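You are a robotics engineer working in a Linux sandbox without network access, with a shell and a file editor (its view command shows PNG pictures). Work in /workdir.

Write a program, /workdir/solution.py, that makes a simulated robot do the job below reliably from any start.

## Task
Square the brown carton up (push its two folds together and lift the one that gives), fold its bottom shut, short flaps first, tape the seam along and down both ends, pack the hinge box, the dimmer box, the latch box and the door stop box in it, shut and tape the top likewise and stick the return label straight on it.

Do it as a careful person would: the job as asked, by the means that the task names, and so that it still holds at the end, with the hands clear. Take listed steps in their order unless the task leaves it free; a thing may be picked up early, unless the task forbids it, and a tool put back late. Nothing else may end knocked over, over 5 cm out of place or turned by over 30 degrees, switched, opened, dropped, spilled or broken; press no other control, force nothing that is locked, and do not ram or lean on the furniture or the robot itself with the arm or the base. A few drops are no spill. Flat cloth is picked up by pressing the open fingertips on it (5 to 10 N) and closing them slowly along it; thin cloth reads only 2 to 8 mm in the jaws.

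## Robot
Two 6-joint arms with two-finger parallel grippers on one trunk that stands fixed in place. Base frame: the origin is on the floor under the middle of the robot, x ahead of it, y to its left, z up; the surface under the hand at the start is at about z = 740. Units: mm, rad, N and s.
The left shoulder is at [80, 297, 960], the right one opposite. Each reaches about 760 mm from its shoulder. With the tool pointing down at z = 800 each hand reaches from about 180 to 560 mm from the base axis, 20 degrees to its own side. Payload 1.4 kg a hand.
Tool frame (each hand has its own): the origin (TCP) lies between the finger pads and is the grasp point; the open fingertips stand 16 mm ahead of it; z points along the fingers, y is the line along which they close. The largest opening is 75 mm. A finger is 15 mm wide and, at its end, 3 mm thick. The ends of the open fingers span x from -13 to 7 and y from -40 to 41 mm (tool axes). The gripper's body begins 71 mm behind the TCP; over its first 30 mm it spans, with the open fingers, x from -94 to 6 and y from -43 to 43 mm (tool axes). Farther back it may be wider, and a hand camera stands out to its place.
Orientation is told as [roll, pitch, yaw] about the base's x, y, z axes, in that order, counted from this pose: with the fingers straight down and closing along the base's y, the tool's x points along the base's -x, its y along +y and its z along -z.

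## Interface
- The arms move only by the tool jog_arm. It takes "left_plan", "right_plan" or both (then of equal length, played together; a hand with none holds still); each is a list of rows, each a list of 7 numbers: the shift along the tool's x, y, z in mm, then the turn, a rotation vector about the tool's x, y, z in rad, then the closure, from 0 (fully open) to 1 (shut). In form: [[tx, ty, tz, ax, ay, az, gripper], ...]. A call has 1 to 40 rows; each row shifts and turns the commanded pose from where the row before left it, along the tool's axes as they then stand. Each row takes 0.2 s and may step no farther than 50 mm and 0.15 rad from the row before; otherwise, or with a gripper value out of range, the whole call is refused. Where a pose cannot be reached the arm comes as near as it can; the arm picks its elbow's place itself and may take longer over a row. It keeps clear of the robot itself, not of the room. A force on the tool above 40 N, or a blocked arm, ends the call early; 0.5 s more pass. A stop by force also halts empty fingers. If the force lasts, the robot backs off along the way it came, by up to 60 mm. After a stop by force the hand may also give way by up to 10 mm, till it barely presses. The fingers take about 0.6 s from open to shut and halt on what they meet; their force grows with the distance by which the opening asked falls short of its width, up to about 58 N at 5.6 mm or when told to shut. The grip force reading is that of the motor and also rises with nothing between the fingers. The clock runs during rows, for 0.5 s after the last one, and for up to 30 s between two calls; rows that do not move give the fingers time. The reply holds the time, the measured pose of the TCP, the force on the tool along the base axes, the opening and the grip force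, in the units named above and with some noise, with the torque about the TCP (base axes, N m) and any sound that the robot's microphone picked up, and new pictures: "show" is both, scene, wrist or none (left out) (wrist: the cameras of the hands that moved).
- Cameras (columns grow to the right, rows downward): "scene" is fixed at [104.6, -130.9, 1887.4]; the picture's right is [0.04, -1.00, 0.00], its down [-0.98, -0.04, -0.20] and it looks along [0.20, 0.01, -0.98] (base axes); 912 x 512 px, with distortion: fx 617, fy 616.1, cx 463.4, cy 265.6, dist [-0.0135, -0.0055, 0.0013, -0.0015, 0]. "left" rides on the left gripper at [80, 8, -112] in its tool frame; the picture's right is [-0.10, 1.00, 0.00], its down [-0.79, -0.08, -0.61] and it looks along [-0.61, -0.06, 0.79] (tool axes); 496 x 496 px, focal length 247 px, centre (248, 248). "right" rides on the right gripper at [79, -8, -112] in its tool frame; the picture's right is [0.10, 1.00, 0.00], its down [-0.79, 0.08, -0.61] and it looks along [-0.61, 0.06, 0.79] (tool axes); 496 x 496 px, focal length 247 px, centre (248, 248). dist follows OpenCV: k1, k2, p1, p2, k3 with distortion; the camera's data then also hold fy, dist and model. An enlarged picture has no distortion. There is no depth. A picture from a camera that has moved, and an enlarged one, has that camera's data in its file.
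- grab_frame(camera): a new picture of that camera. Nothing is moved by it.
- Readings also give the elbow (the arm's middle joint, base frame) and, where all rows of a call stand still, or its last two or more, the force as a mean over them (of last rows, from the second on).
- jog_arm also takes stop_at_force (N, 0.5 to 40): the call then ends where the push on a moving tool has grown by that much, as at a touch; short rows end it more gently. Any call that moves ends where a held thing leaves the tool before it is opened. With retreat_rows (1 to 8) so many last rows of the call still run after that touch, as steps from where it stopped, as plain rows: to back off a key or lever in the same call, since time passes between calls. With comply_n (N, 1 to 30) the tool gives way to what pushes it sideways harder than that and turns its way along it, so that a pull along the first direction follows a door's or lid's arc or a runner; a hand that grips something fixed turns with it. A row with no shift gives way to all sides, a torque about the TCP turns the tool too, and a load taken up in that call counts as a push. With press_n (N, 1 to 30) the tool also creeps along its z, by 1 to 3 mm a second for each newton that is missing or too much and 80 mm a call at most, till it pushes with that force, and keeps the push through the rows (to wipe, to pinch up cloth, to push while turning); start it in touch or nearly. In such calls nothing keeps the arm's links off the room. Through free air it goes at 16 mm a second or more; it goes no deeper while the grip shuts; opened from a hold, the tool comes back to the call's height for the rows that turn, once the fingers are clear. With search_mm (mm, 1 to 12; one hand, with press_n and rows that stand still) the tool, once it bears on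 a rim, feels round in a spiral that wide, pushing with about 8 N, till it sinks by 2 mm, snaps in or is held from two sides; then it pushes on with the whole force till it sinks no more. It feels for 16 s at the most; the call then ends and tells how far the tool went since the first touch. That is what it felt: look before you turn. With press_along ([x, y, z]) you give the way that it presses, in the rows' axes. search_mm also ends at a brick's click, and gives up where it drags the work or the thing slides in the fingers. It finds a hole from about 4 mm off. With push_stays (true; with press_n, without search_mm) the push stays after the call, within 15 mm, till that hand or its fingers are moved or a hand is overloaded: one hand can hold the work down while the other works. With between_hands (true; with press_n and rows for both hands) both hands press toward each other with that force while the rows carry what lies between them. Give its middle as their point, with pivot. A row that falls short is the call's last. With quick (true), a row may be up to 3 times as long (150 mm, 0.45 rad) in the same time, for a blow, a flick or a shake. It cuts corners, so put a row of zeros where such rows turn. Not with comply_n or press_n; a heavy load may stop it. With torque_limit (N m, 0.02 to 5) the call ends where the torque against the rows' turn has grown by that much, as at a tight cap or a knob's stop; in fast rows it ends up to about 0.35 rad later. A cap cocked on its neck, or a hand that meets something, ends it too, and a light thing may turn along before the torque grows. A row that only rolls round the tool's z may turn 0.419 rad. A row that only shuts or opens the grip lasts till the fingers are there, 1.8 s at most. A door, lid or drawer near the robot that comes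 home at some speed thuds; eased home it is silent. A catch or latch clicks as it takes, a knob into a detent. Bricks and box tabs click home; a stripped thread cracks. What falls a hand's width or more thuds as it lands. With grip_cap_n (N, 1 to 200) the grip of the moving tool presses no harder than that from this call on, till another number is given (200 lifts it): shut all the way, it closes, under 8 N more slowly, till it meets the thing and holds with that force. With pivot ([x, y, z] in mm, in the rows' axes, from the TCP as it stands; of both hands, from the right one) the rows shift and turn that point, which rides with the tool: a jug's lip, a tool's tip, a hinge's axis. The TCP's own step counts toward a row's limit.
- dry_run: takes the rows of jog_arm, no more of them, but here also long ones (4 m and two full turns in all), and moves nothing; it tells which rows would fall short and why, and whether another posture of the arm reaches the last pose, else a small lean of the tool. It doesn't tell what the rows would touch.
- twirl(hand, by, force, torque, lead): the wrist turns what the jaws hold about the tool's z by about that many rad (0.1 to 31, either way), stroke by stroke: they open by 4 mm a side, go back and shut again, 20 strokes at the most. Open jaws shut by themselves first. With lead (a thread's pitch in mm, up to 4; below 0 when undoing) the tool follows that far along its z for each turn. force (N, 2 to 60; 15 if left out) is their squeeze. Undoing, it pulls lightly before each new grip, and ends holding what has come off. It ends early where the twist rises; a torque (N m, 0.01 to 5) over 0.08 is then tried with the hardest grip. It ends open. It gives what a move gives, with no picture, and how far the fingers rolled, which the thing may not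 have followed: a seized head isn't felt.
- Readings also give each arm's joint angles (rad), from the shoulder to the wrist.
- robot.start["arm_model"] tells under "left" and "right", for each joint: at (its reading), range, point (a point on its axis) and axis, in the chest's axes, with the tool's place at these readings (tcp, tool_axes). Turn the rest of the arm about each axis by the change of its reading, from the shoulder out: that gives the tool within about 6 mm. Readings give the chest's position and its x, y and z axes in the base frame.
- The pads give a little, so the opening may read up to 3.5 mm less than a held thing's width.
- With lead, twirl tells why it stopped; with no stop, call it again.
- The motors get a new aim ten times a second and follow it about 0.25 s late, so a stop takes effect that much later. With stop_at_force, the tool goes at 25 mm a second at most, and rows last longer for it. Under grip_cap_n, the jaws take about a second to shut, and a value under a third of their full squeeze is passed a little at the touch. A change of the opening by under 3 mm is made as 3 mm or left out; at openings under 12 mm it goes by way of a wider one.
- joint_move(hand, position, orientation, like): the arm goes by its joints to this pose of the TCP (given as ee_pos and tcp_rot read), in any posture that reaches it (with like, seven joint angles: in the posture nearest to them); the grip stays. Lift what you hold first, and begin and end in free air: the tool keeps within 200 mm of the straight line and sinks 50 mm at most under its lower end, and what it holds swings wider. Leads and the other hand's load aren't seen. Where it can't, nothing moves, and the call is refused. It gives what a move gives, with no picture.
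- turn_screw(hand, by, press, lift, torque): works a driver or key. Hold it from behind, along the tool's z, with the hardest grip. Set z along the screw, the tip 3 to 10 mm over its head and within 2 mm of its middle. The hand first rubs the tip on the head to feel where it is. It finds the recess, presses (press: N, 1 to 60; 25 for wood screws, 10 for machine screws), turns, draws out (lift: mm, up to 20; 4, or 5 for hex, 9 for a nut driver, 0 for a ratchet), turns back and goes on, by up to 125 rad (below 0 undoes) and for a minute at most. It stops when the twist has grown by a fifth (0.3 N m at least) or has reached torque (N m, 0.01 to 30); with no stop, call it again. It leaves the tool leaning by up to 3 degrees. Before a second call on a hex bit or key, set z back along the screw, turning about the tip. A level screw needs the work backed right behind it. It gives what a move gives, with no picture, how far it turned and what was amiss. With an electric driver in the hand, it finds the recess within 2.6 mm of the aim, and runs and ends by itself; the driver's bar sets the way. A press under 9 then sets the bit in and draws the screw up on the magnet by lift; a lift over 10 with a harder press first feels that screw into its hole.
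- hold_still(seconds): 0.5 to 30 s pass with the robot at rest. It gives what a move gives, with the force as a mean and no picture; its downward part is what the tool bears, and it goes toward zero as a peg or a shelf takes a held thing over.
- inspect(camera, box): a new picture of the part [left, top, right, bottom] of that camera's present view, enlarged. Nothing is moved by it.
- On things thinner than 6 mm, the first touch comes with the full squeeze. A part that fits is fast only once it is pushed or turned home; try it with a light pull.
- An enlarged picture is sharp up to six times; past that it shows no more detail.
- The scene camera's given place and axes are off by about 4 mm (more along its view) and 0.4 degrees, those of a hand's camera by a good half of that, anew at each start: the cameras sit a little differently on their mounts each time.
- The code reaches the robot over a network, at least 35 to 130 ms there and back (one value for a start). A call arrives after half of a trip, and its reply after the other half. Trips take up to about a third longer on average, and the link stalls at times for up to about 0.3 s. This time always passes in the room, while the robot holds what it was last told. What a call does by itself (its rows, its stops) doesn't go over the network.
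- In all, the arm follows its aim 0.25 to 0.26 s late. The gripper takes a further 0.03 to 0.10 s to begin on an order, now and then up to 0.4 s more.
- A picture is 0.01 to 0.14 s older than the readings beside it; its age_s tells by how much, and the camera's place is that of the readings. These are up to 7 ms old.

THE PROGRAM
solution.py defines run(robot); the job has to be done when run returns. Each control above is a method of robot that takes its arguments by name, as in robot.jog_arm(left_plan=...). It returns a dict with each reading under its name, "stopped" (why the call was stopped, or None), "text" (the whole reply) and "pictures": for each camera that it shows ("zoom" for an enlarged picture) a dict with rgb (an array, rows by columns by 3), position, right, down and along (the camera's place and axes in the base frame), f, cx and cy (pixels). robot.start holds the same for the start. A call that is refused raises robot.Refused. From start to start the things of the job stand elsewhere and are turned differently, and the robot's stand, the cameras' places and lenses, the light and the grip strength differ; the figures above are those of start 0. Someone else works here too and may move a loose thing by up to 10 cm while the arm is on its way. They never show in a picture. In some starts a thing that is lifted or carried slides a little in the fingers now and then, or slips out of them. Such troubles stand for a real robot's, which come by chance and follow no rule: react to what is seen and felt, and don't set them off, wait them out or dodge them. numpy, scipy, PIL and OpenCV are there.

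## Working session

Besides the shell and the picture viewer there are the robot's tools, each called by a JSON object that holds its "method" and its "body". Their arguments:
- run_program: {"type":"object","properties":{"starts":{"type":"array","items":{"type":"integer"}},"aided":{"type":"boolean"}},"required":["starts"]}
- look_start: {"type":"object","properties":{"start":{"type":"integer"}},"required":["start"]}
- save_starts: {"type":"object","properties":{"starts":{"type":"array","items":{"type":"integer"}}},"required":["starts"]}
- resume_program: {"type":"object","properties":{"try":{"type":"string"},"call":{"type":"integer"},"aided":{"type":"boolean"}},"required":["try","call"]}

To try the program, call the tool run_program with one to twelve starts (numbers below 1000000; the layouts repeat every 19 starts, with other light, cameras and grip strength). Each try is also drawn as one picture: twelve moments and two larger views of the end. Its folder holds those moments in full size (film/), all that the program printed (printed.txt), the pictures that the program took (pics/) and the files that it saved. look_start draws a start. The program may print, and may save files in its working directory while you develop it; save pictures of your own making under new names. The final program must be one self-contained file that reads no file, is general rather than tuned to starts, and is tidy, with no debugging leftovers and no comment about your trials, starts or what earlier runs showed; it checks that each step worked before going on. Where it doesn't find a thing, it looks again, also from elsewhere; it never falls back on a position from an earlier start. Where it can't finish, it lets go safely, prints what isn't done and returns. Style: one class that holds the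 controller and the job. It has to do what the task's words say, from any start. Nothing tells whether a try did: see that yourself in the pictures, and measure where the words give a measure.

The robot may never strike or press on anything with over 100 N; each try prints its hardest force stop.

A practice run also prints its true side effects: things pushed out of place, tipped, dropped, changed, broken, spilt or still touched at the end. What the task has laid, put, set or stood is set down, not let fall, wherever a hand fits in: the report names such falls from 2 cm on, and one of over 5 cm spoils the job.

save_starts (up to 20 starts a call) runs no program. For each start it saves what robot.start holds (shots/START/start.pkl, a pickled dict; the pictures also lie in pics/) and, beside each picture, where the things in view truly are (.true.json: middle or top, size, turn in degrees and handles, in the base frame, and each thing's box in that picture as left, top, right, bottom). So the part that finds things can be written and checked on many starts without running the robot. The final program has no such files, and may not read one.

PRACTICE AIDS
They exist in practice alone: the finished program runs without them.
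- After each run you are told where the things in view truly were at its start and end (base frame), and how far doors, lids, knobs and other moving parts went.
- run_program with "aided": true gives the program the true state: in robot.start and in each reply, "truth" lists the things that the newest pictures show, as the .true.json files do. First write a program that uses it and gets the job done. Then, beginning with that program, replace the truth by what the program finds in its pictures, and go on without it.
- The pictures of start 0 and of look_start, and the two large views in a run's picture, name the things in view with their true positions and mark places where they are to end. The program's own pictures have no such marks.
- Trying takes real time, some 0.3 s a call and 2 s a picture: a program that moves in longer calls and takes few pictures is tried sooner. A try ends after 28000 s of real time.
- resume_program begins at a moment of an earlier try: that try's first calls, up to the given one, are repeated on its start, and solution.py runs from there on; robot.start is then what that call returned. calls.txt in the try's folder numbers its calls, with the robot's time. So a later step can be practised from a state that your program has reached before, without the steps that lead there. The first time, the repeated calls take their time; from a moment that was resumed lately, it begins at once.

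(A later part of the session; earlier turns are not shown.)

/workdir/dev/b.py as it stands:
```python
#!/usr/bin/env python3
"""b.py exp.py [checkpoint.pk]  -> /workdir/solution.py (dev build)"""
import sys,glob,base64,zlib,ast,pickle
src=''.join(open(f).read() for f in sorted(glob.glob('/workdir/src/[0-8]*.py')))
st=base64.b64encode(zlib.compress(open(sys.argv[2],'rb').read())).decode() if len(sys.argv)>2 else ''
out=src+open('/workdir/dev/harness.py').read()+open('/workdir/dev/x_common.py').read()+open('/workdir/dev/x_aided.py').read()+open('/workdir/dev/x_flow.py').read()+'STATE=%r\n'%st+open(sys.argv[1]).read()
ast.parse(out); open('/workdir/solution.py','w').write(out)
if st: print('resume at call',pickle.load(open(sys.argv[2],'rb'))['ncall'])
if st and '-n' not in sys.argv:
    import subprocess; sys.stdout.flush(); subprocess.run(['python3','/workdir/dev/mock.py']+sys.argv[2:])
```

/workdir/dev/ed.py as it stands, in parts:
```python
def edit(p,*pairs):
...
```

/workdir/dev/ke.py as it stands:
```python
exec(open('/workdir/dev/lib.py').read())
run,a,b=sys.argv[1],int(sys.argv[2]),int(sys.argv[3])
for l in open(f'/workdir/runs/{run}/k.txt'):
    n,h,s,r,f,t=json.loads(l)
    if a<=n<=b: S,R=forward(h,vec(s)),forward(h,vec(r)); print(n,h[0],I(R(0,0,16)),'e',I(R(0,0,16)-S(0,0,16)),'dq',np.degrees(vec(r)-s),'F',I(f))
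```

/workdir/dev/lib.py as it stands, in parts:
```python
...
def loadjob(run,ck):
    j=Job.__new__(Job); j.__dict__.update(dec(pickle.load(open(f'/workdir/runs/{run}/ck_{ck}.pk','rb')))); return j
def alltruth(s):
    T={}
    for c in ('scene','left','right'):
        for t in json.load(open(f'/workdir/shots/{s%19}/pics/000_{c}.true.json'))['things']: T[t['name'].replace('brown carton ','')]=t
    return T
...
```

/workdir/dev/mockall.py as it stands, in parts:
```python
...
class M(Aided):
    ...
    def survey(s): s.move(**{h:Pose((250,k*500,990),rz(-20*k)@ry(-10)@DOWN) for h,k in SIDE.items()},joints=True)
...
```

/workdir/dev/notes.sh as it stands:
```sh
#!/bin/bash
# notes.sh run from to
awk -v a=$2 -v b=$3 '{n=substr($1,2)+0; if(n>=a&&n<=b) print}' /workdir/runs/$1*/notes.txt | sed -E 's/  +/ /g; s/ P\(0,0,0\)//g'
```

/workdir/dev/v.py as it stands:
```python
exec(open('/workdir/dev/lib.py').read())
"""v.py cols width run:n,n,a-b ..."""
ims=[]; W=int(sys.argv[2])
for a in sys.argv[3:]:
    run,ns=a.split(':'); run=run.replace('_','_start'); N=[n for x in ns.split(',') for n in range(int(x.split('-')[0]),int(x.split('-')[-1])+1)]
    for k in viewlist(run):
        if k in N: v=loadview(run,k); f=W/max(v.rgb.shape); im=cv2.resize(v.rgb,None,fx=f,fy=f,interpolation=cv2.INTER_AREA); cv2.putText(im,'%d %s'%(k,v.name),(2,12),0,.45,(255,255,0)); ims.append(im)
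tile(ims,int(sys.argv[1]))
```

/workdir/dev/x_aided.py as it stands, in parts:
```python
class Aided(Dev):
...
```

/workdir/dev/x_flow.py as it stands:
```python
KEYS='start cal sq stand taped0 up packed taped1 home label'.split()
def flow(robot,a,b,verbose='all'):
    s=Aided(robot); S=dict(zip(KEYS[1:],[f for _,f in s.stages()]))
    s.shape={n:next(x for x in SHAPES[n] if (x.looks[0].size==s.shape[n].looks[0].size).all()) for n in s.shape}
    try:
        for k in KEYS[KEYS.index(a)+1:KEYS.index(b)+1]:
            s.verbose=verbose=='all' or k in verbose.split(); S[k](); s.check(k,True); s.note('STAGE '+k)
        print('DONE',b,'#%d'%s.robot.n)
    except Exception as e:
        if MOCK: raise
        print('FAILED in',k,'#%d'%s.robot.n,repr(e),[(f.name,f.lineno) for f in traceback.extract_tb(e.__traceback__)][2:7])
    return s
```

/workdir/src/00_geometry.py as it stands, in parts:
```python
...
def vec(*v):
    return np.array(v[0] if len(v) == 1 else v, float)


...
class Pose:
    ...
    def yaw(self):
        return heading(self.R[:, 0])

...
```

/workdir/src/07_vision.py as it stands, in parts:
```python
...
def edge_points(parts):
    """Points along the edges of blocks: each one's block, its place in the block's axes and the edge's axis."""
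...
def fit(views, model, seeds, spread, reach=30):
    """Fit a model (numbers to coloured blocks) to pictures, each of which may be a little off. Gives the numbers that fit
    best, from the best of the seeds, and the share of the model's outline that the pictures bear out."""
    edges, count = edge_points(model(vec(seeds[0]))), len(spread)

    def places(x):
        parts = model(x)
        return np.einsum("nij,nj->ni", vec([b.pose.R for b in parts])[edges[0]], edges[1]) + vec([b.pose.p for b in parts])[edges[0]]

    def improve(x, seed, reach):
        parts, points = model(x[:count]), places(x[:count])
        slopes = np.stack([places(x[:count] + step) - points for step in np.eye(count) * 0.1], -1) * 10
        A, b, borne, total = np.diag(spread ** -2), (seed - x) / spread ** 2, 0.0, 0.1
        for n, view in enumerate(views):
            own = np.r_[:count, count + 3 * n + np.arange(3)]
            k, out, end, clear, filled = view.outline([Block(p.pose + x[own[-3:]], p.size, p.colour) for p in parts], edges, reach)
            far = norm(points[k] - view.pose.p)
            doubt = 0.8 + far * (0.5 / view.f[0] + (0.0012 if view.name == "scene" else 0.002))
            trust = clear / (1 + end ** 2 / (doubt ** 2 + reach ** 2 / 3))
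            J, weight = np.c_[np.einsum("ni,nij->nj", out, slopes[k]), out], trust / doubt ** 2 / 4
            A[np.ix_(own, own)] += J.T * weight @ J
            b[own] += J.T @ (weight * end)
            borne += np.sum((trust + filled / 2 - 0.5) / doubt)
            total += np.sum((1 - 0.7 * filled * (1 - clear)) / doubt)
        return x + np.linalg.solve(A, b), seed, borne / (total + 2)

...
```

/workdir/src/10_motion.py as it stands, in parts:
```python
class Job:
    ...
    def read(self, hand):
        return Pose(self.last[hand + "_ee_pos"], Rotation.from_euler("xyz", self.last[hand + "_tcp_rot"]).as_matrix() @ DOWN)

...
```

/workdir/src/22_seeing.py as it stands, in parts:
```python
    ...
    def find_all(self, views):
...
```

```bash
cd /workdir && dev/notes.sh 072_start2 100 340 | cut -c1-190
```

```text
#100 rest [ 400. -320. 740.] -60.0 15.0 |l e(0,0,0) w75 |r e(-1,-1,0) w75
#104 search gun 0 [ 552.6 -132.4 6.9] 61.5 |l e(0,0,0) w75 |r e(-1,-1,1) w55
#114 held [-1.9 0.5 3.2 0.5 0.7 -0.4] 62.8 |l e(0,0,0) w75 |r e(3,-1,-1) w22
#119 down [20.6 -4.6 14.4] |l e(0,0,0) w75 |r e(31,-5,16) w22
#119 TROUBLE the right hand was held back |l e(0,0,0) w75 |r e(31,-5,16) w22 lw=80 (518,111,742) -96.0
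#126 held [-3. -0.6 1.3 0.2 14.7 -0. ] 63.1 |l e(0,0,0) w75 |r e(-3,-5,-4) w22
#130 down [-0.4 -0.1 -0.5] |l e(0,0,0) w75 |r e(-5,-3,-2) w22
#132 put [0.6 0.8 4.9] |l e(0,0,0) w75 |r e(-4,-2,8) w22
#138 search gun 0 [ 558.9 -130.6 7.3] 61.5 |l e(0,0,0) w75 |r e(0,0,-3) w55
#147 held [ 0.3 0.5 2.5 0. -7.8 -0.2] 60.0 |l e(0,0,0) w75 |r e(19,-8,10) w22
#151 down [20.6 -4.2 15.8] |l e(0,0,0) w75 |r e(27,-7,20) w22
#151 TROUBLE the right hand was held back |l e(0,0,0) w75 |r e(27,-7,20) w22 lw=80 (518,111,742) -96.0
#158 held [-1.7 -0.1 1.8 0.6 11.4 -0.1] 62.5 |l e(0,0,0) w75 |r e(-7,-5,-4) w22
#161 down [-0.6 -1.1 1.3] |l e(0,0,0) w75 |r e(-6,-5,-1) w22
#163 put [3.5 0. 4.1] |l e(0,0,0) w75 |r e(-2,-5,7) w22
#169 search gun 0 [ 567.3 -129.7 7.4] 63.0 |l e(0,0,0) w75 |r e(0,-2,-2) w55
#177 held [-1.4 0.7 3.3 0.3 -0.4 -0.4] 62.1 |l e(0,0,0) w75 |r e(-3,0,-2) w22
#180 down [-2.6 -1.1 2.7] |l e(0,0,0) w75 |r e(-6,-1,0) w22
#182 put [ 1.7 -2.8 1.9] |l e(0,0,0) w75 |r e(-4,-3,5) w22
#187 search gun 0 [ 404.2 -325.9 -59.2] 67.4 |l e(0,0,0) w75 |r e(-1,-3,-1) w45
#191 carton 0 [512.3 108.9 -6.3 79.1] 80.9 |l e(0,0,0) w75 |r e(-1,-2,-1) w75
#191 carton #191 (512,109,-6) sq79 sc80 err(-5,-3,0,-1) (0,0,0,0) (0,0,0,0)
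#195 carton 0 [511.9 110. -6.4 79.4] 82.2 |l e(0,0,0) w75 |r e(1,-1,1) w40
#195 carton #195 (512,110,-6) sq79 sc82 err(-5,-2,0,-1) (0,0,0,0) (0,0,0,0)
#198 poised |l e(0,0,0) w75 |r e(0,-2,7) w3
#206 carton 0 [454.4 25.6 -9.3 65.1] 56.9 |l e(0,1,-1) w75 |r e(1,0,1) w75
#206 carton 0 [529. 127.2 -10.6 90. ] 18.6 |l e(0,1,-1) w75 |r e(1,0,1) w75
#206 carton #206 (454,26,-9) sq65 sc18 err(-3,-2,0,-1) (0,0,0,0) (0,0,0,2)
#206 STAGE stand |l e(0,1,-1) w75 |r e(1,0,1) w75 lw=65 (384,74,876) -99.0
#212 carton 0 [455.3 23.2 -9.2 66.9] 61.5 |l e(-1,1,0) w55 |r e(-1,0,-1) w55
#212 carton #212 (455,23,-9) sq66 sc61 err(-2,-4,0,1) (0,0,-2,0) (0,0,0,0)
#216 push 5 |l e(-2,1,0) P(0,-1,0) w9 |r e(-2,0,-3) P(0,1,-5) w3
#217 push 12 |l e(1,-1,0) P(1,-3,-1) w16 |r e(-2,1,-3) P(-1,3,-5) w3
#218 push 20 |l e(-1,1,1) P(1,-4,-1) w25 |r e(-2,2,-3) P(-1,3,-5) w3
#219 push 30 |l e(-3,6,4) P(1,-3,-2) w34 |r e(-1,1,-3) P(-1,3,-5) w3
#220 push 42 |l e(0,2,3) P(2,-4,-4) w37 |r e(0,0,-3) P(0,2,-5) w3
#221 push 55 |l e(2,-3,0) P(1,-3,-5) w37 |r e(0,0,-3) P(0,2,-5) w3
#222 push 70 |l e(2,-4,-3) P(1,-2,-6) w37 |r e(1,0,-3) P(0,1,-5) w3
#223 push 85 |l e(3,-1,-4) P(0,-1,-5) w37 |r e(2,-3,-3) P(1,0,-5) w3
#224 push 100 |l e(1,-1,-3) P(0,1,-4) w37 |r e(2,-3,-3) P(1,-1,-5) w3
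#225 push 112 |l e(2,-4,-5) P(-1,2,-4) w37 |r e(2,-3,-4) P(1,-1,-5) w3
#226 push 122 |l e(0,-4,-6) P(-2,3,-3) w37 |r e(1,-1,-3) P(1,-2,-5) w3
#227 push 130 |l e(-3,1,-4) P(-2,5,-2) w37 |r e(0,0,-3) P(2,-3,-5) w3
#228 push 134 |l e(-4,2,-5) P(-2,5,-1) w37 |r e(0,0,-3) P(2,-4,-5) w3
#235 push 5 |l e(-2,-1,-3) P(0,-1,-5) w3 |r e(0,1,2) P(0,1,0) w9
#236 push 12 |l e(-2,-2,-3) P(1,-3,-5) w3 |r e(-1,2,2) P(-1,3,-1) w16
#237 push 20 |l e(-2,-2,-3) P(2,-3,-5) w3 |r e(0,-1,3) P(-1,3,-2) w25
#238 push 30 |l e(-2,-2,-3) P(2,-3,-5) w3 |r e(3,-8,5) P(-1,3,-3) w34
#239 push 42 |l e(-2,-1,-3) P(2,-2,-5) w3 |r e(4,-7,4) P(-1,4,-5) w37
#240 push 55 |l e(-1,-1,-3) P(2,-1,-5) w3 |r e(2,1,-1) P(-1,4,-6) w37
#241 push 70 |l e(0,2,-4) P(1,0,-5) w3 |r e(2,1,1) P(-1,3,-6) w37
#242 push 85 |l e(0,2,-4) P(1,0,-5) w3 |r e(2,0,-3) P(-1,2,-7) w37
#243 push 100 |l e(-1,2,-4) P(1,1,-5) w3 |r e(2,-2,-2) P(0,1,-6) w37
#244 push 112 |l e(-1,2,-4) P(0,2,-5) w3 |r e(1,1,-3) P(0,0,-6) w37
#245 push 122 |l e(-1,2,-4) P(0,3,-5) w3 |r e(0,0,-5) P(0,-1,-5) w37
#246 push 130 |l e(-2,2,-4) P(0,3,-5) w3 |r e(-3,1,-4) P(0,-3,-4) w37
#247 push 134 |l e(-1,2,-4) P(0,4,-5) w3 |r e(-3,4,-5) P(0,-3,-4) w37
#252 keel |l e(-2,-1,-2) w3 |r e(1,0,5) w0
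#253 keel |l e(-2,-1,-2) w3 |r e(0,1,-3) P(0,0,-3) w0
#254 keel |l e(-2,-1,-2) w3 |r e(1,0,-4) P(0,0,-3) w0
#255 keel |l e(-2,-1,-2) w3 |r e(1,0,-4) P(0,0,-3) w0
#256 far |l e(-3,-1,-3) P(-1,0,-6) w3 |r e(-1,-1,-4) P(0,0,-3) w0
#261 turned |l e(-1,-5,-3) P(0,-1,-6) w3 |r e(-5,-5,1) w3 Bbf=41 fbf=-16 lbf=86 lw=89 rbf=86 (428,-1,876) -29.0
#263 far 42 |l e(-2,-8,-3) P(-2,-5,-6) w3 |r e(-6,-1,1) P(2,3,-4) w3
#264 far 46 |l e(-1,-6,-2) P(-2,-3,-6) w20 |r e(-4,-2,0) P(2,3,-4) w3
#265 far 52 |l e(1,-3,1) P(-1,-2,-6) w28 |r e(-3,-2,0) P(2,3,-4) w3
#266 far 60 |l e(1,-1,2) P(-1,-1,-7) w36 |r e(-3,-2,1) P(2,3,-4) w3
#267 far 70 |l e(1,0,-2) P(0,0,-7) w36 |r e(-2,-2,0) P(2,2,-4) w3
#268 far 80 |l e(1,6,-4) P(0,1,-7) w36 |r e(-2,-2,0) P(2,2,-4) w3
#269 far 90 |l e(2,8,1) P(0,1,-7) w35 |r e(-2,-2,0) P(2,1,-4) w3
#270 far 91 |l e(1,7,2) P(0,0,-7) w36 |r e(-2,-2,0) P(2,1,-4) w3
#271 far 92 |l e(1,5,5) P(1,-1,-9) w0 |r e(-2,-2,0) P(2,2,-4) w3
#273 near 0 |l e(1,1,-5) P(-1,-1,-20) w0 |r e(-1,-4,1) P(1,2,-2) w36
#274 near 8 |l e(1,1,-4) P(-1,-2,-20) w0 |r e(-1,-2,0) P(2,3,-3) w36
#275 near 16 |l e(1,1,-4) P(-1,-2,-20) w0 |r e(-2,-5,1) P(2,4,-4) w36
#276 near 26 |l e(3,4,-5) P(-1,-3,-20) w0 |r e(-3,-6,2) P(2,5,-6) w36
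#284 carton 0 [468.5 91.1 69.7 89.9] 56.6 |l e(0,1,-1) w75 |r e(0,-3,-1) w75
#284 carton #284 (469,91,70) sq89 sc56 err(-2,6,-1,2) (88,89,53,6) (0,0,1,0)
#287 far 52 |l e(-13,-9,-21) P(-1,-2,-8) w27 |r e(-1,-1,3) w36
#288 far 60 |l e(-9,0,-14) P(1,0,-6) w36 |r e(-1,-1,3) w36
#289 far 70 |l e(-3,7,-6) P(1,0,-4) w36 |r e(-1,-1,3) w36
#290 far 80 |l e(4,6,1) P(1,0,-4) w36 |r e(-1,-1,3) w36
#291 far 90 |l e(4,6,3) P(1,0,-3) w36 |r e(-1,-1,3) w36
#292 far 91 |l e(3,4,4) P(1,-1,-4) w36 |r e(-1,-1,3) w36
#293 far 92 |l e(0,-5,6) P(1,-2,-5) w0 |r e(-1,-1,3) w36
#295 near 0 |l e(-1,-2,-5) P(0,-1,-20) w0 |r e(2,13,22) P(1,2,-2) w35
#295 TROUBLE the near flap jammed |l e(-1,-2,-5) P(0,-1,-20) w0 |r e(2,13,22) P(1,2,-2) w35 Bbf=90 fbf=13 lbf=90 lw=87 rbf=90 (442,-2,876) -18.0
#304 carton 0 [461.7 77.5 72.3 89.9] 59.7 |l e(-2,-1,-2) w75 |r e(-1,-1,-2) w75
#304 carton #304 (462,78,72) sq89 sc59 err(0,6,-1,2) (87,89,53,5) (0,0,0,0)
#307 far 52 |l e(-12,-11,-20) P(-1,-2,-8) w27 |r e(4,-3,-3) w36
#308 far 60 |l e(-8,-2,-13) P(1,0,-6) w36 |r e(4,-2,-3) w36
#309 far 70 |l e(-2,8,-5) P(1,1,-4) w36 |r e(4,-3,-3) w36
#310 far 80 |l e(0,9,0) P(1,1,-4) w36 |r e(4,-3,-3) w36
#311 far 90 |l e(2,7,2) P(2,0,-4) w36 |r e(4,-3,-3) w36
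#312 far 91 |l e(3,3,4) P(2,-1,-6) w36 |r e(4,-3,-3) w36
#313 far 92 |l e(1,-7,6) P(3,-2,-7) w0 |r e(4,-3,-3) w36
#315 near 0 |l e(-1,-2,-5) P(0,-1,-20) w0 |r e(4,10,23) P(1,2,-2) w35
#315 TROUBLE the near flap jammed |l e(-1,-2,-5) P(0,-1,-20) w0 |r e(4,10,23) P(1,2,-2) w35 Bbf=90 fbf=12 lbf=90 lw=87 rbf=90 (444,-20,876) -15.0
#324 carton 0 [460.9 60.8 75.7 89.8] 62.7 |l e(-1,1,-4) w75 |r e(0,-1,-1) w75
#324 carton #324 (461,61,76) sq89 sc62 err(0,5,-1,2) (88,89,53,5) (0,0,0,0)
#327 far 52 |l e(-11,-14,-18) P(-1,-2,-8) w26 |r e(-3,-2,-2) w36
#328 far 60 |l e(-7,-2,-11) P(1,0,-6) w36 |r e(-3,-2,-2) w36
#329 far 70 |l e(-2,8,-5) P(1,1,-5) w36 |r e(-3,-2,-2) w36
#330 far 80 |l e(3,10,0) P(1,1,-4) w36 |r e(-3,-2,-2) w36
#331 far 90 |l e(3,9,2) P(1,0,-4) w36 |r e(-3,-2,-2) w36
#332 far 91 |l e(2,5,4) P(2,-1,-5) w36 |r e(-3,-2,-2) w36
#333 far 92 |l e(1,-7,6) P(2,-2,-6) w0 |r e(-3,-2,-2) w36
#335 near 0 |l e(-1,-2,-4) P(0,-1,-20) w0 |r e(1,10,22) P(1,2,-2) w36
#335 TROUBLE the near flap jammed |l e(-1,-2,-4) P(0,-1,-20) w0 |r e(1,10,22) P(1,2,-2) w36 Bbf=90 fbf=13 lbf=90 lw=87 rbf=90 (446,-38,876) -12.0
```

```bash
cd /workdir && cat dev/x_aided.py | head -60; grep -n "^#11[5-9]\|^#14[89]\|^#15[01]" runs/072_start2/log.txt | cut -c1-900 | sed -E 's/left_ee_pos.*right_ee_pos/right_ee_pos/'; cat runs/072_start2/printed.txt | head -30; python3 dev/v.py 3 440 072_2:112-114,120,152
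```

```text
class Aided(Dev):
    flipped=property(lambda s:s.carton.lower.min()>80)
    def look(s,*a):
        v=Dev.look(s,*a); s.seen={**getattr(s,'seen',{}),**{t['name'].replace('brown carton ',''):t for t in v.truth or []}}; return v
    def play(s,*a,**k): s.seen={}; return Dev.play(s,*a,**k)
    def true_carton(s,T):
        c=s.carton; K={'left':0,'right':1,'back':3 if s.flipped else 2,'front':2 if s.flipped else 3}; T=dict(T); up,lo=c.upper.copy(),c.lower.copy(); sq=c.square
        if 'brown carton' in T: T['front wall']=T['brown carton']
        for n,t in T.items():
            w=n.split()
            if n in('left wall','right wall','back wall'): sq=t['now'] if (w[0]!='back')!=s.flipped else 180-t['now']
            if w[-1]=='flap': (up if (w[1]=='bottom')!=s.flipped else lo)[K[w[0]]]=t['now']
        def res(x):
            m=Carton(spot_at(*x),c.height,sq,up,lo); r=[(x[2]-c.spot.yaw())*.01]
            for n,t in T.items():
                w=n.split()
                if w[-1]=='wall': r+=list(m.wall(K[w[0]])[0].p-t['centre'])
                if w[-1]=='flap': r+=list(m.flap(K[w[0]],1 if (w[1]=='bottom')!=s.flipped else -1)(0,0,42.5)-t['centre'])
            return r
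        o=least_squares(res,[*c.spot.p[:2],c.spot.yaw()]); return Carton(spot_at(*o.x),c.height,sq,up,lo),np.abs(o.fun).max()
    def find_carton(s,*a,**k):
        if MOCK: return 0
        s.check('c%03d'%s.robot.n,True)
        try: return Job.find_carton(s,*a,**k)
        finally:
            e=s.carton; o=' carton #%d %s sq%d sc%d'%(s.robot.n,I([*e.spot.p[:2],e.spot.yaw()]),e.square,s.noted[-1])
            if s.seen:
                c,bad=s.true_carton(s.seen); d=c.spot.inv()@e.spot; o+=' err%s %s %s%s'%(I([*d.p[:2],d.yaw(),e.square-c.square]),I(c.upper),I(c.lower),' BAD%d'%bad if bad>5 else '')
                if bad>5 or c.spot.off(e.spot,100)>26: print(o)
            open('notes.txt','a').write('#%d'%s.robot.n+o+'\n')
    def find(s,n):
        if MOCK: return 0
        d=Job.find(s,n)
        if d>8: P(' ',n,'moved',d,'#%d'%s.robot.n)
        return d
    def search(s,n,views,*a):
        if MOCK: return True
        r=Job.search(s,n,views,*a); T={t['name'].replace('brown carton ',''):t for v in views for t in v.truth or []}; sc=s.noted[-1]; t=None
        if n=='gun' and 'red tape gun' in T: t=gun_frame(T)@Gun.LYING.inv()
        if n in BOXES and n in T: t=Pose(T[n]['centre'],rz(T[n]['yaw']))
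        e=r and t and np.r_[(s.spots[n].p-t.p)[:2],wrap(s.spots[n].yaw()-t.yaw(),180)]
        if not r or sc<38 or (t and abs(e).max()>28): print('  search #%d'%s.robot.n,n,r,'sc%d'%sc,I(e) if r and t else '')
        return r
    def taped(s): return Job.taped(s) if not MOCK else (Job.taped(s),s.carton.upper.min()>85)[1]
    def labelled(s): return Job.labelled(s) if not MOCK else s.attempt>0
    def find_all(s,views): Job.find_all(s,views); s.check('found',True)
    def plan_spots(s): Job.plan_spots(s); s.note('spots',*[I([*p.p[:2],p.yaw()]) for p in (s.fold_spot,s.tape_spot,s.pack_spots[0])])
    def still_holds(s,h): return s.carried[h] if MOCK else Job.still_holds(s,h)
    def find_held(s,h):
        if MOCK: return
        s.check('g%03d'%s.robot.n,True)
        try: Job.find_held(s,h)
        finally:
            if abs(s.noted[1]).max()>9 or s.noted[2]<40: P('  held #%d'%s.robot.n,s.carried[h],*s.noted[1:])
115:#115 jog_arm {'right_plan': 2} | time: 173.6 right_ee_pos: [338.1, -249.4, 835.3] right_tcp_rot: [0.03, -0.454, -1.05] right_force: [-3.4, -0.4, -0.3] right_ft_torque: [0.08, -0.03, 0.0] right_grip_width: 21.8 right_grasp_force: 55.2 right_joint angles: [0.291, 0.12, 0.0, 2.3, 0.579, 2.004, 1.304] right_elbow: [110.1, -285.2, 1222.1] right joints allow a turn about the tool's z of: [0.698, -3.665] chest position: [-0.2, 0.1, 959.9] chest axes: [[1.0, 0.0, 0.0], [0.0, 1.0, 0.0], [0.0, 0.0, 1.0]]
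116:#116 jog_arm {'right_plan': 2} | time: 174.5 right_ee_pos: [337.9, -248.2, 835.5] right_tcp_rot: [0.03, -0.454, -1.049] right_force: [1.2, 0.0, -1.1] right_ft_torque: [0.11, 0.04, 0.05] right_grip_width: 21.8 right_grasp_force: 54.6 right_joint angles: [0.295, 0.12, 0.0, 2.302, 0.579, 2.004, 1.306] right_elbow: [109.1, -285.0, 1222.2] right joints allow a turn about the tool's z of: [0.698, -3.665] chest position: [-0.2, 0.1, 959.9] chest axes: [[1.0, 0.0, 0.0], [0.0, 1.0, 0.0], [0.0, 0.0, 1.0]]
117:#117 jog_arm {'right_plan': 2} | time: 175.5 right_ee_pos: [337.6, -248.3, 834.6] right_tcp_rot: [0.04, -0.456, -1.052] right_force: [0.9, 0.2, -1.9] right_ft_torque: [0.03, -0.04, 0.12] right_grip_width: 21.8 right_grasp_force: 55.2 right_joint angles: [0.295, 0.113, 0.0, 2.314, 0.564, 2.004, 1.306] right_elbow: [108.2, -285.2, 1222.0] right joints allow a turn about the tool's z of: [0.698, -3.665] chest position: [-0.2, 0.1, 959.9] chest axes: [[1.0, 0.0, 0.0], [0.0, 1.0, 0.0], [0.0, 0.0, 1.0]]
118:#118 jog_arm {'right_plan': 2} | time: 176.4 right_ee_pos: [335.4, -248.4, 834.4] right_tcp_rot: [0.041, -0.455, -1.049] right_force: [-1.2, -1.7, -3.0] right_ft_torque: [0.25, -0.04, 0.02] right_grip_width: 21.8 right_grasp_force: 54.7 right_joint angles: [0.297, 0.106, 0.0, 2.323, 0.56, 2.005, 1.304] right_elbow: [106.0, -286.1, 1222.9] right joints allow a turn about the tool's z of: [0.698, -3.665] chest position: [-0.2, 0.1, 959.9] chest axes: [[1.0, 0.0, 0.0], [0.0, 1.0, 0.0], [0.0, 0.0, 1.0]]
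119:#119 jog_arm {'right_plan': 5} | time: 178.0 right_ee_pos: [354.8, -253.2, 791.5] right_tcp_rot: [0.112, -0.534, -1.108] right_force: [-2.7, 2.5, 5.8] right_ft_torque: [-0.37, -0.79, -0.06] right_grip_width: 21.8 right_grasp_force: 55.1 right_joint angles: [0.3, 0.248, 0.0, 2.402, 0.271, 2.072, 1.321] right_elbow: [141.0, -275.1, 1216.0] right joints allow a turn about the tool's z of: [0.698, -3.665] chest position: [-0.3, 0.2, 959.9] chest axes: [[1.0, 0.0, 0.0001], [0.0, 1.0, -0.0001], [-0.0001, 0.0001, 1.0]]
148:#148 jog_arm {'right_plan': 3} | time: 211.8 right_ee_pos: [335.9, -246.5, 835.6] right_tcp_rot: [0.037, -0.598, -1.056] right_force: [0.9, 0.8, -2.5] right_ft_torque: [0.21, 0.11, 0.05] right_grip_width: 21.8 right_grasp_force: 54.6 right_joint angles: [0.391, 0.119, 0.0, 2.335, 0.562, 2.157, 1.398] right_elbow: [107.1, -281.0, 1222.1] right joints allow a turn about the tool's z of: [0.524, -3.665] chest position: [-0.2, 0.1, 959.9] chest axes: [[1.0, 0.0, 0.0], [0.0, 1.0, 0.0], [0.0, 0.0, 1.0]]
149:#149 jog_arm {'right_plan': 2} | time: 212.8 right_ee_pos: [334.5, -245.2, 834.6] right_tcp_rot: [0.04, -0.602, -1.061] right_force: [1.6, -0.4, -2.2] right_ft_torque: [0.2, 0.09, -0.03] right_grip_width: 21.8 right_grasp_force: 54.6 right_joint angles: [0.401, 0.117, 0.0, 2.34, 0.562, 2.162, 1.412] right_elbow: [107.0, -280.0, 1222.0] right joints allow a turn about the tool's z of: [0.524, -3.665] chest position: [-0.2, 0.1, 959.9] chest axes: [[1.0, 0.0, 0.0], [0.0, 1.0, 0.0], [0.0, 0.0, 1.0]]
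150:#150 jog_arm {'right_plan': 2} | time: 213.7 right_ee_pos: [333.8, -244.4, 833.5] right_tcp_rot: [0.047, -0.608, -1.068] right_force: [6.2, 1.6, -4.5] right_ft_torque: [0.23, 0.1, 0.07] right_grip_width: 21.8 right_grasp_force: 55.2 right_joint angles: [0.407, 0.117, 0.0, 2.349, 0.552, 2.168, 1.421] right_elbow: [105.8, -279.9, 1221.8] right joints allow a turn about the tool's z of: [0.524, -3.665] chest position: [-0.2, 0.1, 959.9] chest axes: [[1.0, 0.0, 0.0], [0.0, 1.0, 0.0], [0.0, 0.0, 1.0]]
151:#151 jog_arm {'right_plan': 5} | time: 215.3 right_ee_pos: [352.5, -248.9, 791.7] right_tcp_rot: [0.138, -0.694, -1.145] right_force: [-3.4, 0.8, 5.1] right_ft_torque: [-0.3, -0.79, -0.12] right_grip_width: 21.8 right_grasp_force: 54.9 right_joint angles: [0.417, 0.274, 0.0, 2.423, 0.26, 2.257, 1.445] right_elbow: [142.9, -262.9, 1214.0] right joints allow a turn about the tool's z of: [0.524, -3.665] chest position: [-0.3, 0.2, 959.9] chest axes: [[1.0, 0.0, 0.0001], [0.0, 1.0, -0.0001], [-0.0001, 0.0001, 1.0]]
  search #23 dimmer box True sc54 (-28,-1100,4)
  [52] the left hand was held back
While squaring the carton up, the left hand was held back.
  [120] the right hand was held back
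While moving the tape gun, the right hand was held back.
  held #126 gun [-3.  -0.6  1.3  0.2 14.7 -0. ] 63.1
  [152] the right hand was held back
While moving the tape gun, the right hand was held back.
  held #158 gun [-1.7 -0.1  1.8  0.6 11.4 -0.1] 62.5
  gun moved 8.4 #169
  !! room right -0.9 call 275
  !! room right -5.9 call 276
  !! room right -11.2 call 277
While shutting and taping, out of reach.
  !! room right -5.3 call 277
  !! room right -0.0 call 286
  [296] the near flap jammed
While shutting and taping, the near flap jammed.
  [316] the near flap jammed
While shutting and taping, the near flap jammed.
  [336] the near flap jammed
While shutting and taping, the near flap jammed.
FAILED in taped0 #344 Failed('shutting and taping did not succeed') [('repeat', 1225)]
```

View /tmp/m.png

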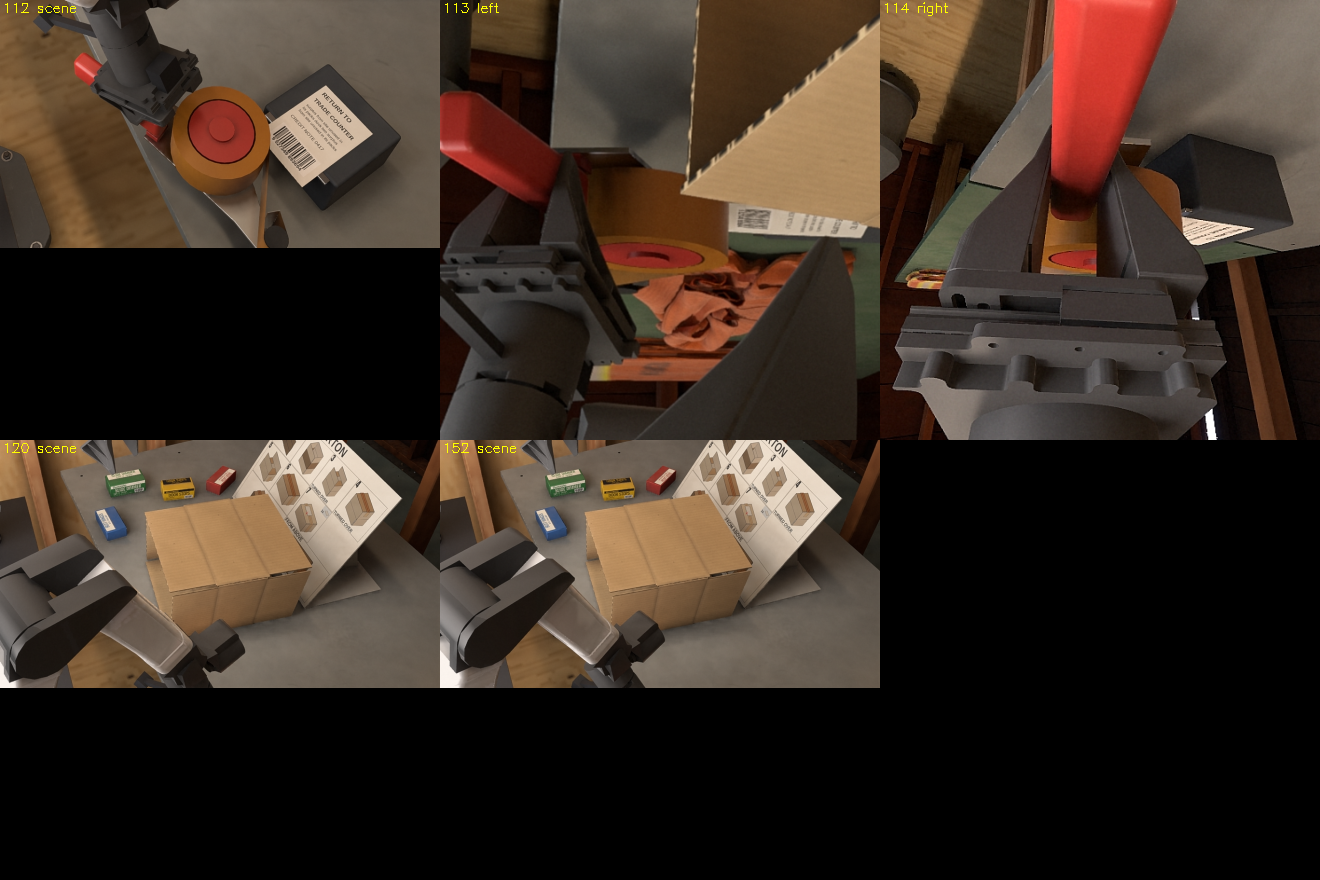

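```bash
cd /workdir && python3 dev/ke.py 072_start2 110 120 | cut -c1-200; python3 dev/ke.py 072_start2 142 152 | cut -c1-200; python3 dev/ke.py 072_start2 174 182| cut -c1-200; cat > /tmp/t.py <<'E'
exec(open('/workdir/dev/lib.py').read())
j=loadjob('072_start2','g111')
for n,p in j.spots.items(): print(n,p.p,p.yaw())
T=alltruth(2)
for n,t in T.items():
    if 'flap' not in n and 'wall' not in n: print(n,t.get('centre'),t.get('size'),t.get('yaw'))
E
python3 /tmp/t.py; grep -n '"right"' runs/072_start2/k.txt | awk -F'[][,]' '$2==118||$2==119||$2==180||$2==144' | cut -c1-400
```

```text
110 r (461,-169,804) e (-26,-10,-24) dq [-0.2  1.8  1.3  3.3 -0.4 -0.4] F (0,0,-6)
111 r (339,-253,821) e (-8,2,-9) dq [-0.4  0.8  0.9 -0.4 -2.1 -0.7] F (0,1,-2)
115 r (342,-255,821) e (-7,2,-6) dq [-0.1  0.3  0.9 -0.3 -1.3  0.1] F (-3,0,0)
116 r (342,-254,821) e (-4,3,-5) dq [-0.1  0.7  0.2 -0.1 -1.4  0. ] F (1,0,-1)
117 r (342,-254,820) e (-1,3,-5) dq [-0.2  0.7  0.2 -0.7 -1.4 -0.2] F (1,0,-2)
118 r (339,-254,820) e (-1,3,-5) dq [-0.2  0.7  0.3 -0.9 -1.5 -0.4] F (-1,-2,-3)
119 r (360,-260,778) e (19,-2,11) dq [ 0.  -1.2 -0.6 -2.1  2.5  0.7] F (-3,2,6)
142 r (474,-166,752) e (0,-1,1) dq [-0.2 -0.3  0.3 -0.2 -0.2 -0.1] F (-1,0,0)
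143 r (467,-170,803) e (-26,-11,-25) dq [-0.2  1.7  1.6  3.1 -0.1 -0.3] F (0,0,-6)
144 r (354,-259,831) e (8,-5,3) dq [-0.6  0.1 -0.4 -1.   1.3 -0.4] F (1,1,0)
148 r (341,-254,822) e (-7,2,-6) dq [-0.3  0.3  0.5  0.1 -1.9 -0.3] F (1,1,-2)
149 r (339,-253,821) e (-5,2,-5) dq [-0.3  0.4  0.2  0.2 -1.7 -0.1] F (2,0,-2)
150 r (339,-252,820) e (-4,2,-5) dq [-0.1  0.5  0.3 -0.  -1.3  0.3] F (6,2,-4)
151 r (359,-257,780) e (16,-3,13) dq [ 0.3 -1.4 -0.3 -1.5  3.6  1.4] F (-3,1,5)
174 r (333,-252,820) e (-14,3,-10) dq [ 0.1  0.8  1.   0.8 -2.1 -0.1] F (1,-1,-2)
178 r (333,-253,817) e (-15,4,-11) dq [ 0.   0.8  1.1  0.8 -2.5  0.1] F (-1,1,-3)
179 r (337,-254,818) e (-15,3,-12) dq [-0.1  0.9  1.4  0.5 -2.5 -0. ] F (-2,-1,-5)
180 r (335,-255,764) e (-17,2,-7) dq [-0.2  0.3  0.9  1.8 -2.5 -0.2] F (-2,0,-3)
181 r (340,-256,754) e (-14,0,-3) dq [ 0.1 -0.2  0.7  2.  -1.2 -0.1] F (-2,-1,-1)
182 r (339,-257,752) e (-4,-3,5) dq [ 0.1 -1.2  0.2  1.6  0.8 -0.1] F (-1,-1,5)
leaflet [749.4 187.6 740. ] -2.2262768078238024
gun [ 552.6 -132.4  740. ] 6.89790141263674
label [ 518.  -342.4  740. ] 13.181725046999627
hinge box [345.  391.2 740. ] 94.53011407418418
dimmer box [ 402.7 -556.9  740. ] 4.372184269895518
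latch box [679.2 465.4 740. ] 37.06066623237752
door stop box [552.  467.1 740. ] -9.543259727307676
carton [518.5 264.1 740. ] -3.1432356183818713
hinge box [350.0, 395.0, 754.0] [95.0, 52.0, 28.0] 94.0
inside None [228.0, 158.0] -93.0
dimmer box [431.0, 543.0, 759.0] [100.0, 54.0, 38.0] 0.0
latch box [686.0, 470.0, 756.0] [90.0, 45.0, 32.0] -144.0
door stop box [557.0, 471.0, 757.0] [85.0, 50.0, 34.0] -9.0
return label [524.0, -342.0, 815.0] [76.0, 114.0, 0.0] -77.0
red tape gun [519.0, -145.0, 769.0] [307.0, 125.0, 58.0] 7.0
126:[118, "right", [0.30062624738081223, 0.09225228021154419, 2.320471370912603, 0.5744300887374183, 2.028703511293657, 1.3094565352319356], [0.2964657511483658, 0.10519257812005689, 2.325258176911503, 0.5585139047510017, 2.002958152496057, 1.3024075756152442], [-1.2, -1.7, -3.0], [0.25, -0.04, 0.02]]
127:[119, "right", [0.3006262473808111, 0.26987267897470657, 2.4119440703678805, 0.3072902311234851, 2.028703511293657, 1.3094565352319345], [0.3006726339820378, 0.2481054127612996, 2.4015563639941684, 0.27119422139844285, 2.0727262311362535, 1.3212016098277117], [-2.7, 2.5, 5.8], [-0.37, -0.79, -0.06]]
145:[144, "right", [0.314724190267743, 0.09820312141913534, 2.3021613752885064, 0.5786007535998334, 2.0414082798563333, 1.3280394949211032], [0.3049886718684492, 0.1006347948913483, 2.2946963161900387, 0.5620151979077339, 2.0647334340480112, 1.321252671119645], [0.9, 0.9, 0.5], [-0.15, -0.32, -0.03]]
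168:[180, "right", [0.30329498229361324, 0.28508824746661765, 2.3690079590753728, 0.32734606966031743, 2.0493117001144117, 1.3126226160052803], [0.3005201813212163, 0.2895927870266941, 2.3841094731820793, 0.35948518077416725, 2.0053327791335844, 1.3094763011179726], [-2.4, -0.3, -3.3], [0.26, 0.25, -0.02]]
```

```bash
cd /workdir && dev/notes.sh 072_start7 24 75 | grep -E "styles|press|open|bend|carton #" | cut -c1-150; dev/notes.sh 072_start6 24 420 | grep -E "styles|press|open|bend|carton #|TROUB|shift|spots" | cut -c1-150 | head -50
```

```text
#29 carton #29 (436,111,-5) sq2 sc86 err(-12,3,1,0) (0,0,0,0) (0,0,0,0)
#29 styles {'left': ((0, 25, 18), np.float64(8.47740229639895)), 'right': ((0, 35, 12), np.float64(7.898609272362572))} |l e(2,2,1) w75 |r e(1,-1,0) w
#34 carton #34 (440,112,-5) sq2 sc81 err(-9,4,1,0) (0,0,0,0) (0,0,0,0)
#39 press 2 0 409.5 |l e(1,10,10) P(0,0,-1) w0 |r e(0,-2,2) w0
#40 press 2 8 394.8 |l e(0,6,11) P(-1,-8,-1) w0 |r e(2,9,5) P(1,8,0) w0
#41 press 2 8 394.7 |l e(3,7,10) P(-1,-8,-1) w0 |r e(6,10,5) P(1,8,0) w0
#42 press 10 8 395.1 |l e(3,7,11) P(-1,-8,-1) w0 |r e(-3,9,-1) P(1,8,-1) w0
#43 press 10 16 390.1 |l e(3,4,11) P(-1,-16,-1) w0 |r e(-4,11,-1) P(1,16,-1) w0
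#44 press 13 19 386.8 |l e(3,3,11) P(-2,-19,-1) w0 |r e(-6,12,-2) P(2,19,-2) w0
#45 open 18 387.3 |l e(3,3,4) P(-1,-16,-1) w0 |r e(-1,11,1) P(1,16,-2) w0
#46 open 24 386.9 |l e(3,4,3) P(-1,-12,-1) w0 |r e(0,8,-1) P(2,12,-3) w0
#47 open 31 384.6 |l e(3,5,2) P(-1,-10,0) w0 |r e(0,5,-1) P(1,9,-3) w0
#48 open 38 379.1 |l e(1,5,1) P(-1,-9,0) w0 |r e(1,4,0) P(1,7,-2) w0
#49 open 46 372.5 |l e(1,5,1) P(-1,-8,0) w0 |r e(2,0,0) P(1,6,-2) w0
#50 open 55 359.0 |l e(-3,2,1) P(-1,-8,0) w0 |r e(6,-2,3) P(0,4,-1) w0
#51 open 64 341.8 |l e(-1,1,2) P(0,-7,0) w0 |r e(7,0,7) P(0,4,-1) w0
#52 open 73 318.8 |l e(-2,-3,2) P(0,-7,0) w0 |r e(5,6,10) P(-1,4,-2) w0
#53 open 82 300.3 |l e(0,-1,3) P(0,-6,0) w0 |r e(5,7,9) P(0,3,-4) w0
#54 open 91 280.0 |l e(0,1,3) P(0,-6,0) w0 |r e(5,8,9) P(0,3,-5) w0
#55 open 100 250.2 |l e(-3,-5,3) P(0,-5,0) w0 |r e(4,11,7) P(0,2,-6) w0
#58 bend 110 |l e(0,1,1) w0 |r e(3,8,5) P(0,1,-3) w0
#59 bend 118 |l e(0,1,1) w0 |r e(3,8,4) P(0,1,-4) w0
#60 bend 126 |l e(0,1,1) w0 |r e(-1,3,0) P(0,0,-4) w0
#61 bend 133 |l e(0,1,1) w0 |r e(-14,-18,-19) P(0,0,-4) w0
#62 bend 137 |l e(0,1,1) w0 |r e(-5,-9,-9) P(0,1,-3) w0
#68 carton #68 (429,56,-4) sq81 sc78 err(-11,4,1,-1) (0,0,0,0) (0,0,0,0)
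#50 carton #50 (405,145,-4) sq2 sc72 err(0,-10,-1,0) (0,0,0,0) (0,0,0,0)
#50 styles {'left': ((0, 25, 18), np.float64(9.224127420826544)), 'right': ((0, 35, 20), np.float64(9.10364947850928))} |l e(1,0,-1) w75 |r e(0,-2,-1)
#55 carton #55 (408,147,-4) sq2 sc76 err(3,-8,-1,0) (0,0,0,0) (0,0,0,0)
#60 press 2 0 408.8 |l e(2,7,3) P(0,0,-1) w0 |r e(-1,-2,0) w0
#61 press 2 8 399.7 |l e(2,5,4) P(-1,-8,-1) w0 |r e(-1,4,2) P(1,8,0) w0
#62 press 2 8 399.7 |l e(5,6,4) P(-1,-8,-1) w0 |r e(2,6,2) P(1,8,0) w0
#63 press 10 8 400.3 |l e(5,6,4) P(-1,-8,-1) w0 |r e(-1,4,0) P(1,8,-1) w0
#64 press 10 16 395.7 |l e(5,4,4) P(-1,-16,-1) w0 |r e(0,6,1) P(1,16,-1) w0
#65 press 13 19 392.4 |l e(4,2,4) P(-1,-19,-1) w0 |r e(-1,7,1) P(1,19,-2) w0
#66 open 18 391.7 |l e(3,3,1) P(-1,-16,-1) w0 |r e(4,7,5) P(1,16,-2) w0
#67 open 24 392.0 |l e(3,3,1) P(-1,-12,-1) w0 |r e(1,3,-1) P(1,12,-4) w0
#68 open 31 389.8 |l e(2,5,0) P(-1,-10,0) w0 |r e(-4,1,-5) P(1,9,-3) w0
#69 open 38 383.0 |l e(1,5,-1) P(-1,-9,0) w0 |r e(0,0,-1) P(0,8,-2) w0
#70 open 46 371.7 |l e(-2,2,-2) P(-1,-8,0) w0 |r e(7,0,6) P(0,6,-1) w0
#71 open 55 358.0 |l e(-4,3,-2) P(0,-7,0) w0 |r e(8,2,7) P(0,5,-2) w0
#72 open 64 329.7 |l e(-4,-8,2) P(0,-7,0) w0 |r e(1,5,6) P(-1,4,-3) w0
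#73 open 73 307.3 |l e(-3,-9,3) P(0,-6,0) w0 |r e(-14,2,-11) P(0,4,-3) w0
#74 open 82 299.5 |l e(-3,-1,0) P(0,-3,0) w0 |r e(-9,-2,-9) P(0,2,-2) w0
#75 open 91 286.2 |l e(0,3,-1) P(0,-3,0) w0 |r e(-2,-3,-4) P(0,2,-1) w0
#76 open 100 259.6 |l e(0,-2,0) P(1,-3,0) w0 |r e(-1,-1,-1) P(0,2,-1) w0
#79 bend 110 |l e(-2,1,0) w0 |r e(-12,-6,-15) P(0,1,-3) w0
#80 bend 118 |l e(-2,1,0) w0 |r e(-5,-4,-7) P(0,1,-2) w0
#81 bend 126 |l e(-2,1,0) w0 |r e(-4,-1,-4) P(1,1,-2) w0
#82 bend 133 |l e(-2,1,0) w0 |r e(-2,-1,-3) P(1,1,-2) w0
#83 bend 137 |l e(-2,1,0) w0 |r e(-1,-1,-3) P(1,1,-2) w0
#89 carton #89 (398,183,-10) sq36 sc75 err(3,-11,-2,0) (0,0,0,1) (0,0,0,1)
#89 styles {'left': ((38, 0, 18), np.float64(-0.7971153245078377)), 'right': ((38, 35, 20), 15.0)} |l e(0,1,-1) w75 |r e(0,0,-2) w75
#94 carton #94 (399,185,-10) sq36 sc79 err(4,-9,-1,0) (0,0,0,0) (0,0,0,1)
#98 press 36.6 0 389.1 |l e(2,6,2) w0 |r e(0,-4,0) w0
#99 press 36.6 3 384.0 |l e(2,3,3) P(0,-3,0) w0 |r e(1,-1,2) P(0,3,-1) w0
#100 open 38 349.1 |l e(-1,-13,2) P(-1,-7,0) w0 |r e(6,22,17) P(1,7,-2) w0
#101 open 46 334.0 |l e(-9,-19,1) P(-1,-5,0) w0 |r e(-4,16,-2) P(2,5,-4) w0
#102 open 55 348.2 |l e(-3,-2,0) P(0,-1,0) w0 |r e(-4,2,-7) P(1,1,-2) w0
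#103 open 64 342.2 |l e(2,4,1) w0 |r e(-4,-1,-7) P(0,1,-1) w0
#104 open 73 328.5 |l e(4,7,1) w0 |r e(-3,-1,-4) w0
#105 open 82 310.3 |l e(4,6,1) P(0,-1,0) w0 |r e(-1,-3,-2) w0
#106 open 91 287.8 |l e(4,5,2) P(0,-1,0) w0 |r e(-2,-4,-3) w0
#107 open 100 265.0 |l e(2,2,2) P(-1,-2,0) w0 |r e(1,-5,1) P(0,0,1) w0
#122 carton #122 (398,183,-10) sq36 sc15 err(-23,-22,-47,3) (1,0,0,1) (0,0,0,1) BAD33
#136 carton #136 (398,183,-10) sq36 sc14 err(-23,-22,-47,3) (1,0,0,1) (0,0,0,1) BAD33
#150 carton #150 (398,183,-10) sq36 sc13 err(-23,-22,-47,3) (1,0,0,1) (0,0,0,1) BAD33
#164 carton #164 (398,183,-10) sq36 sc14 err(-23,-22,-47,3) (1,0,0,1) (0,0,0,1) BAD33
```

```bash
cd /workdir && cat dev/ed.py && cat > /tmp/e.py <<'E'
exec(open('/workdir/dev/ed.py').read())
edit('07',("""            total += np.sum((1 - 0.7 * filled * (1 - clear)) / doubt)
""","""            total += np.sum((1 - excuse * filled * (1 - clear)) / doubt)
"""),("""    edges, count = edge_points(model(vec(seeds[0]))), len(spread)
""","""    edges, count = edge_points(model(vec(seeds[0]))), len(spread)
    excuse = 0.7 * any(part.colour in ("card", "tape", "white") for part in model(vec(seeds[0])))  # these often meet their like
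"""))
E
python3 /tmp/e.py; cat > /tmp/flow.py <<'E'
def run(robot):
    s=Aided(robot); s.find_all(s.survey())
E
python3 dev/b.py /tmp/flow.py
```

```text
def edit(p,*pairs):
    import glob
    p=p if '/' in p else glob.glob('/workdir/src/%s*'%p)[0]
    s=open(p).read()
    for a,b in pairs:
        if isinstance(a,tuple):
            i=s.index(a[0]); j=s.index(a[1],i) if a[1] else len(s); s=s[:i]+b+s[j:]
        else:
            assert a in s,(p,a); s=s.replace(a,b)
    open(p,'w').write(s)
```

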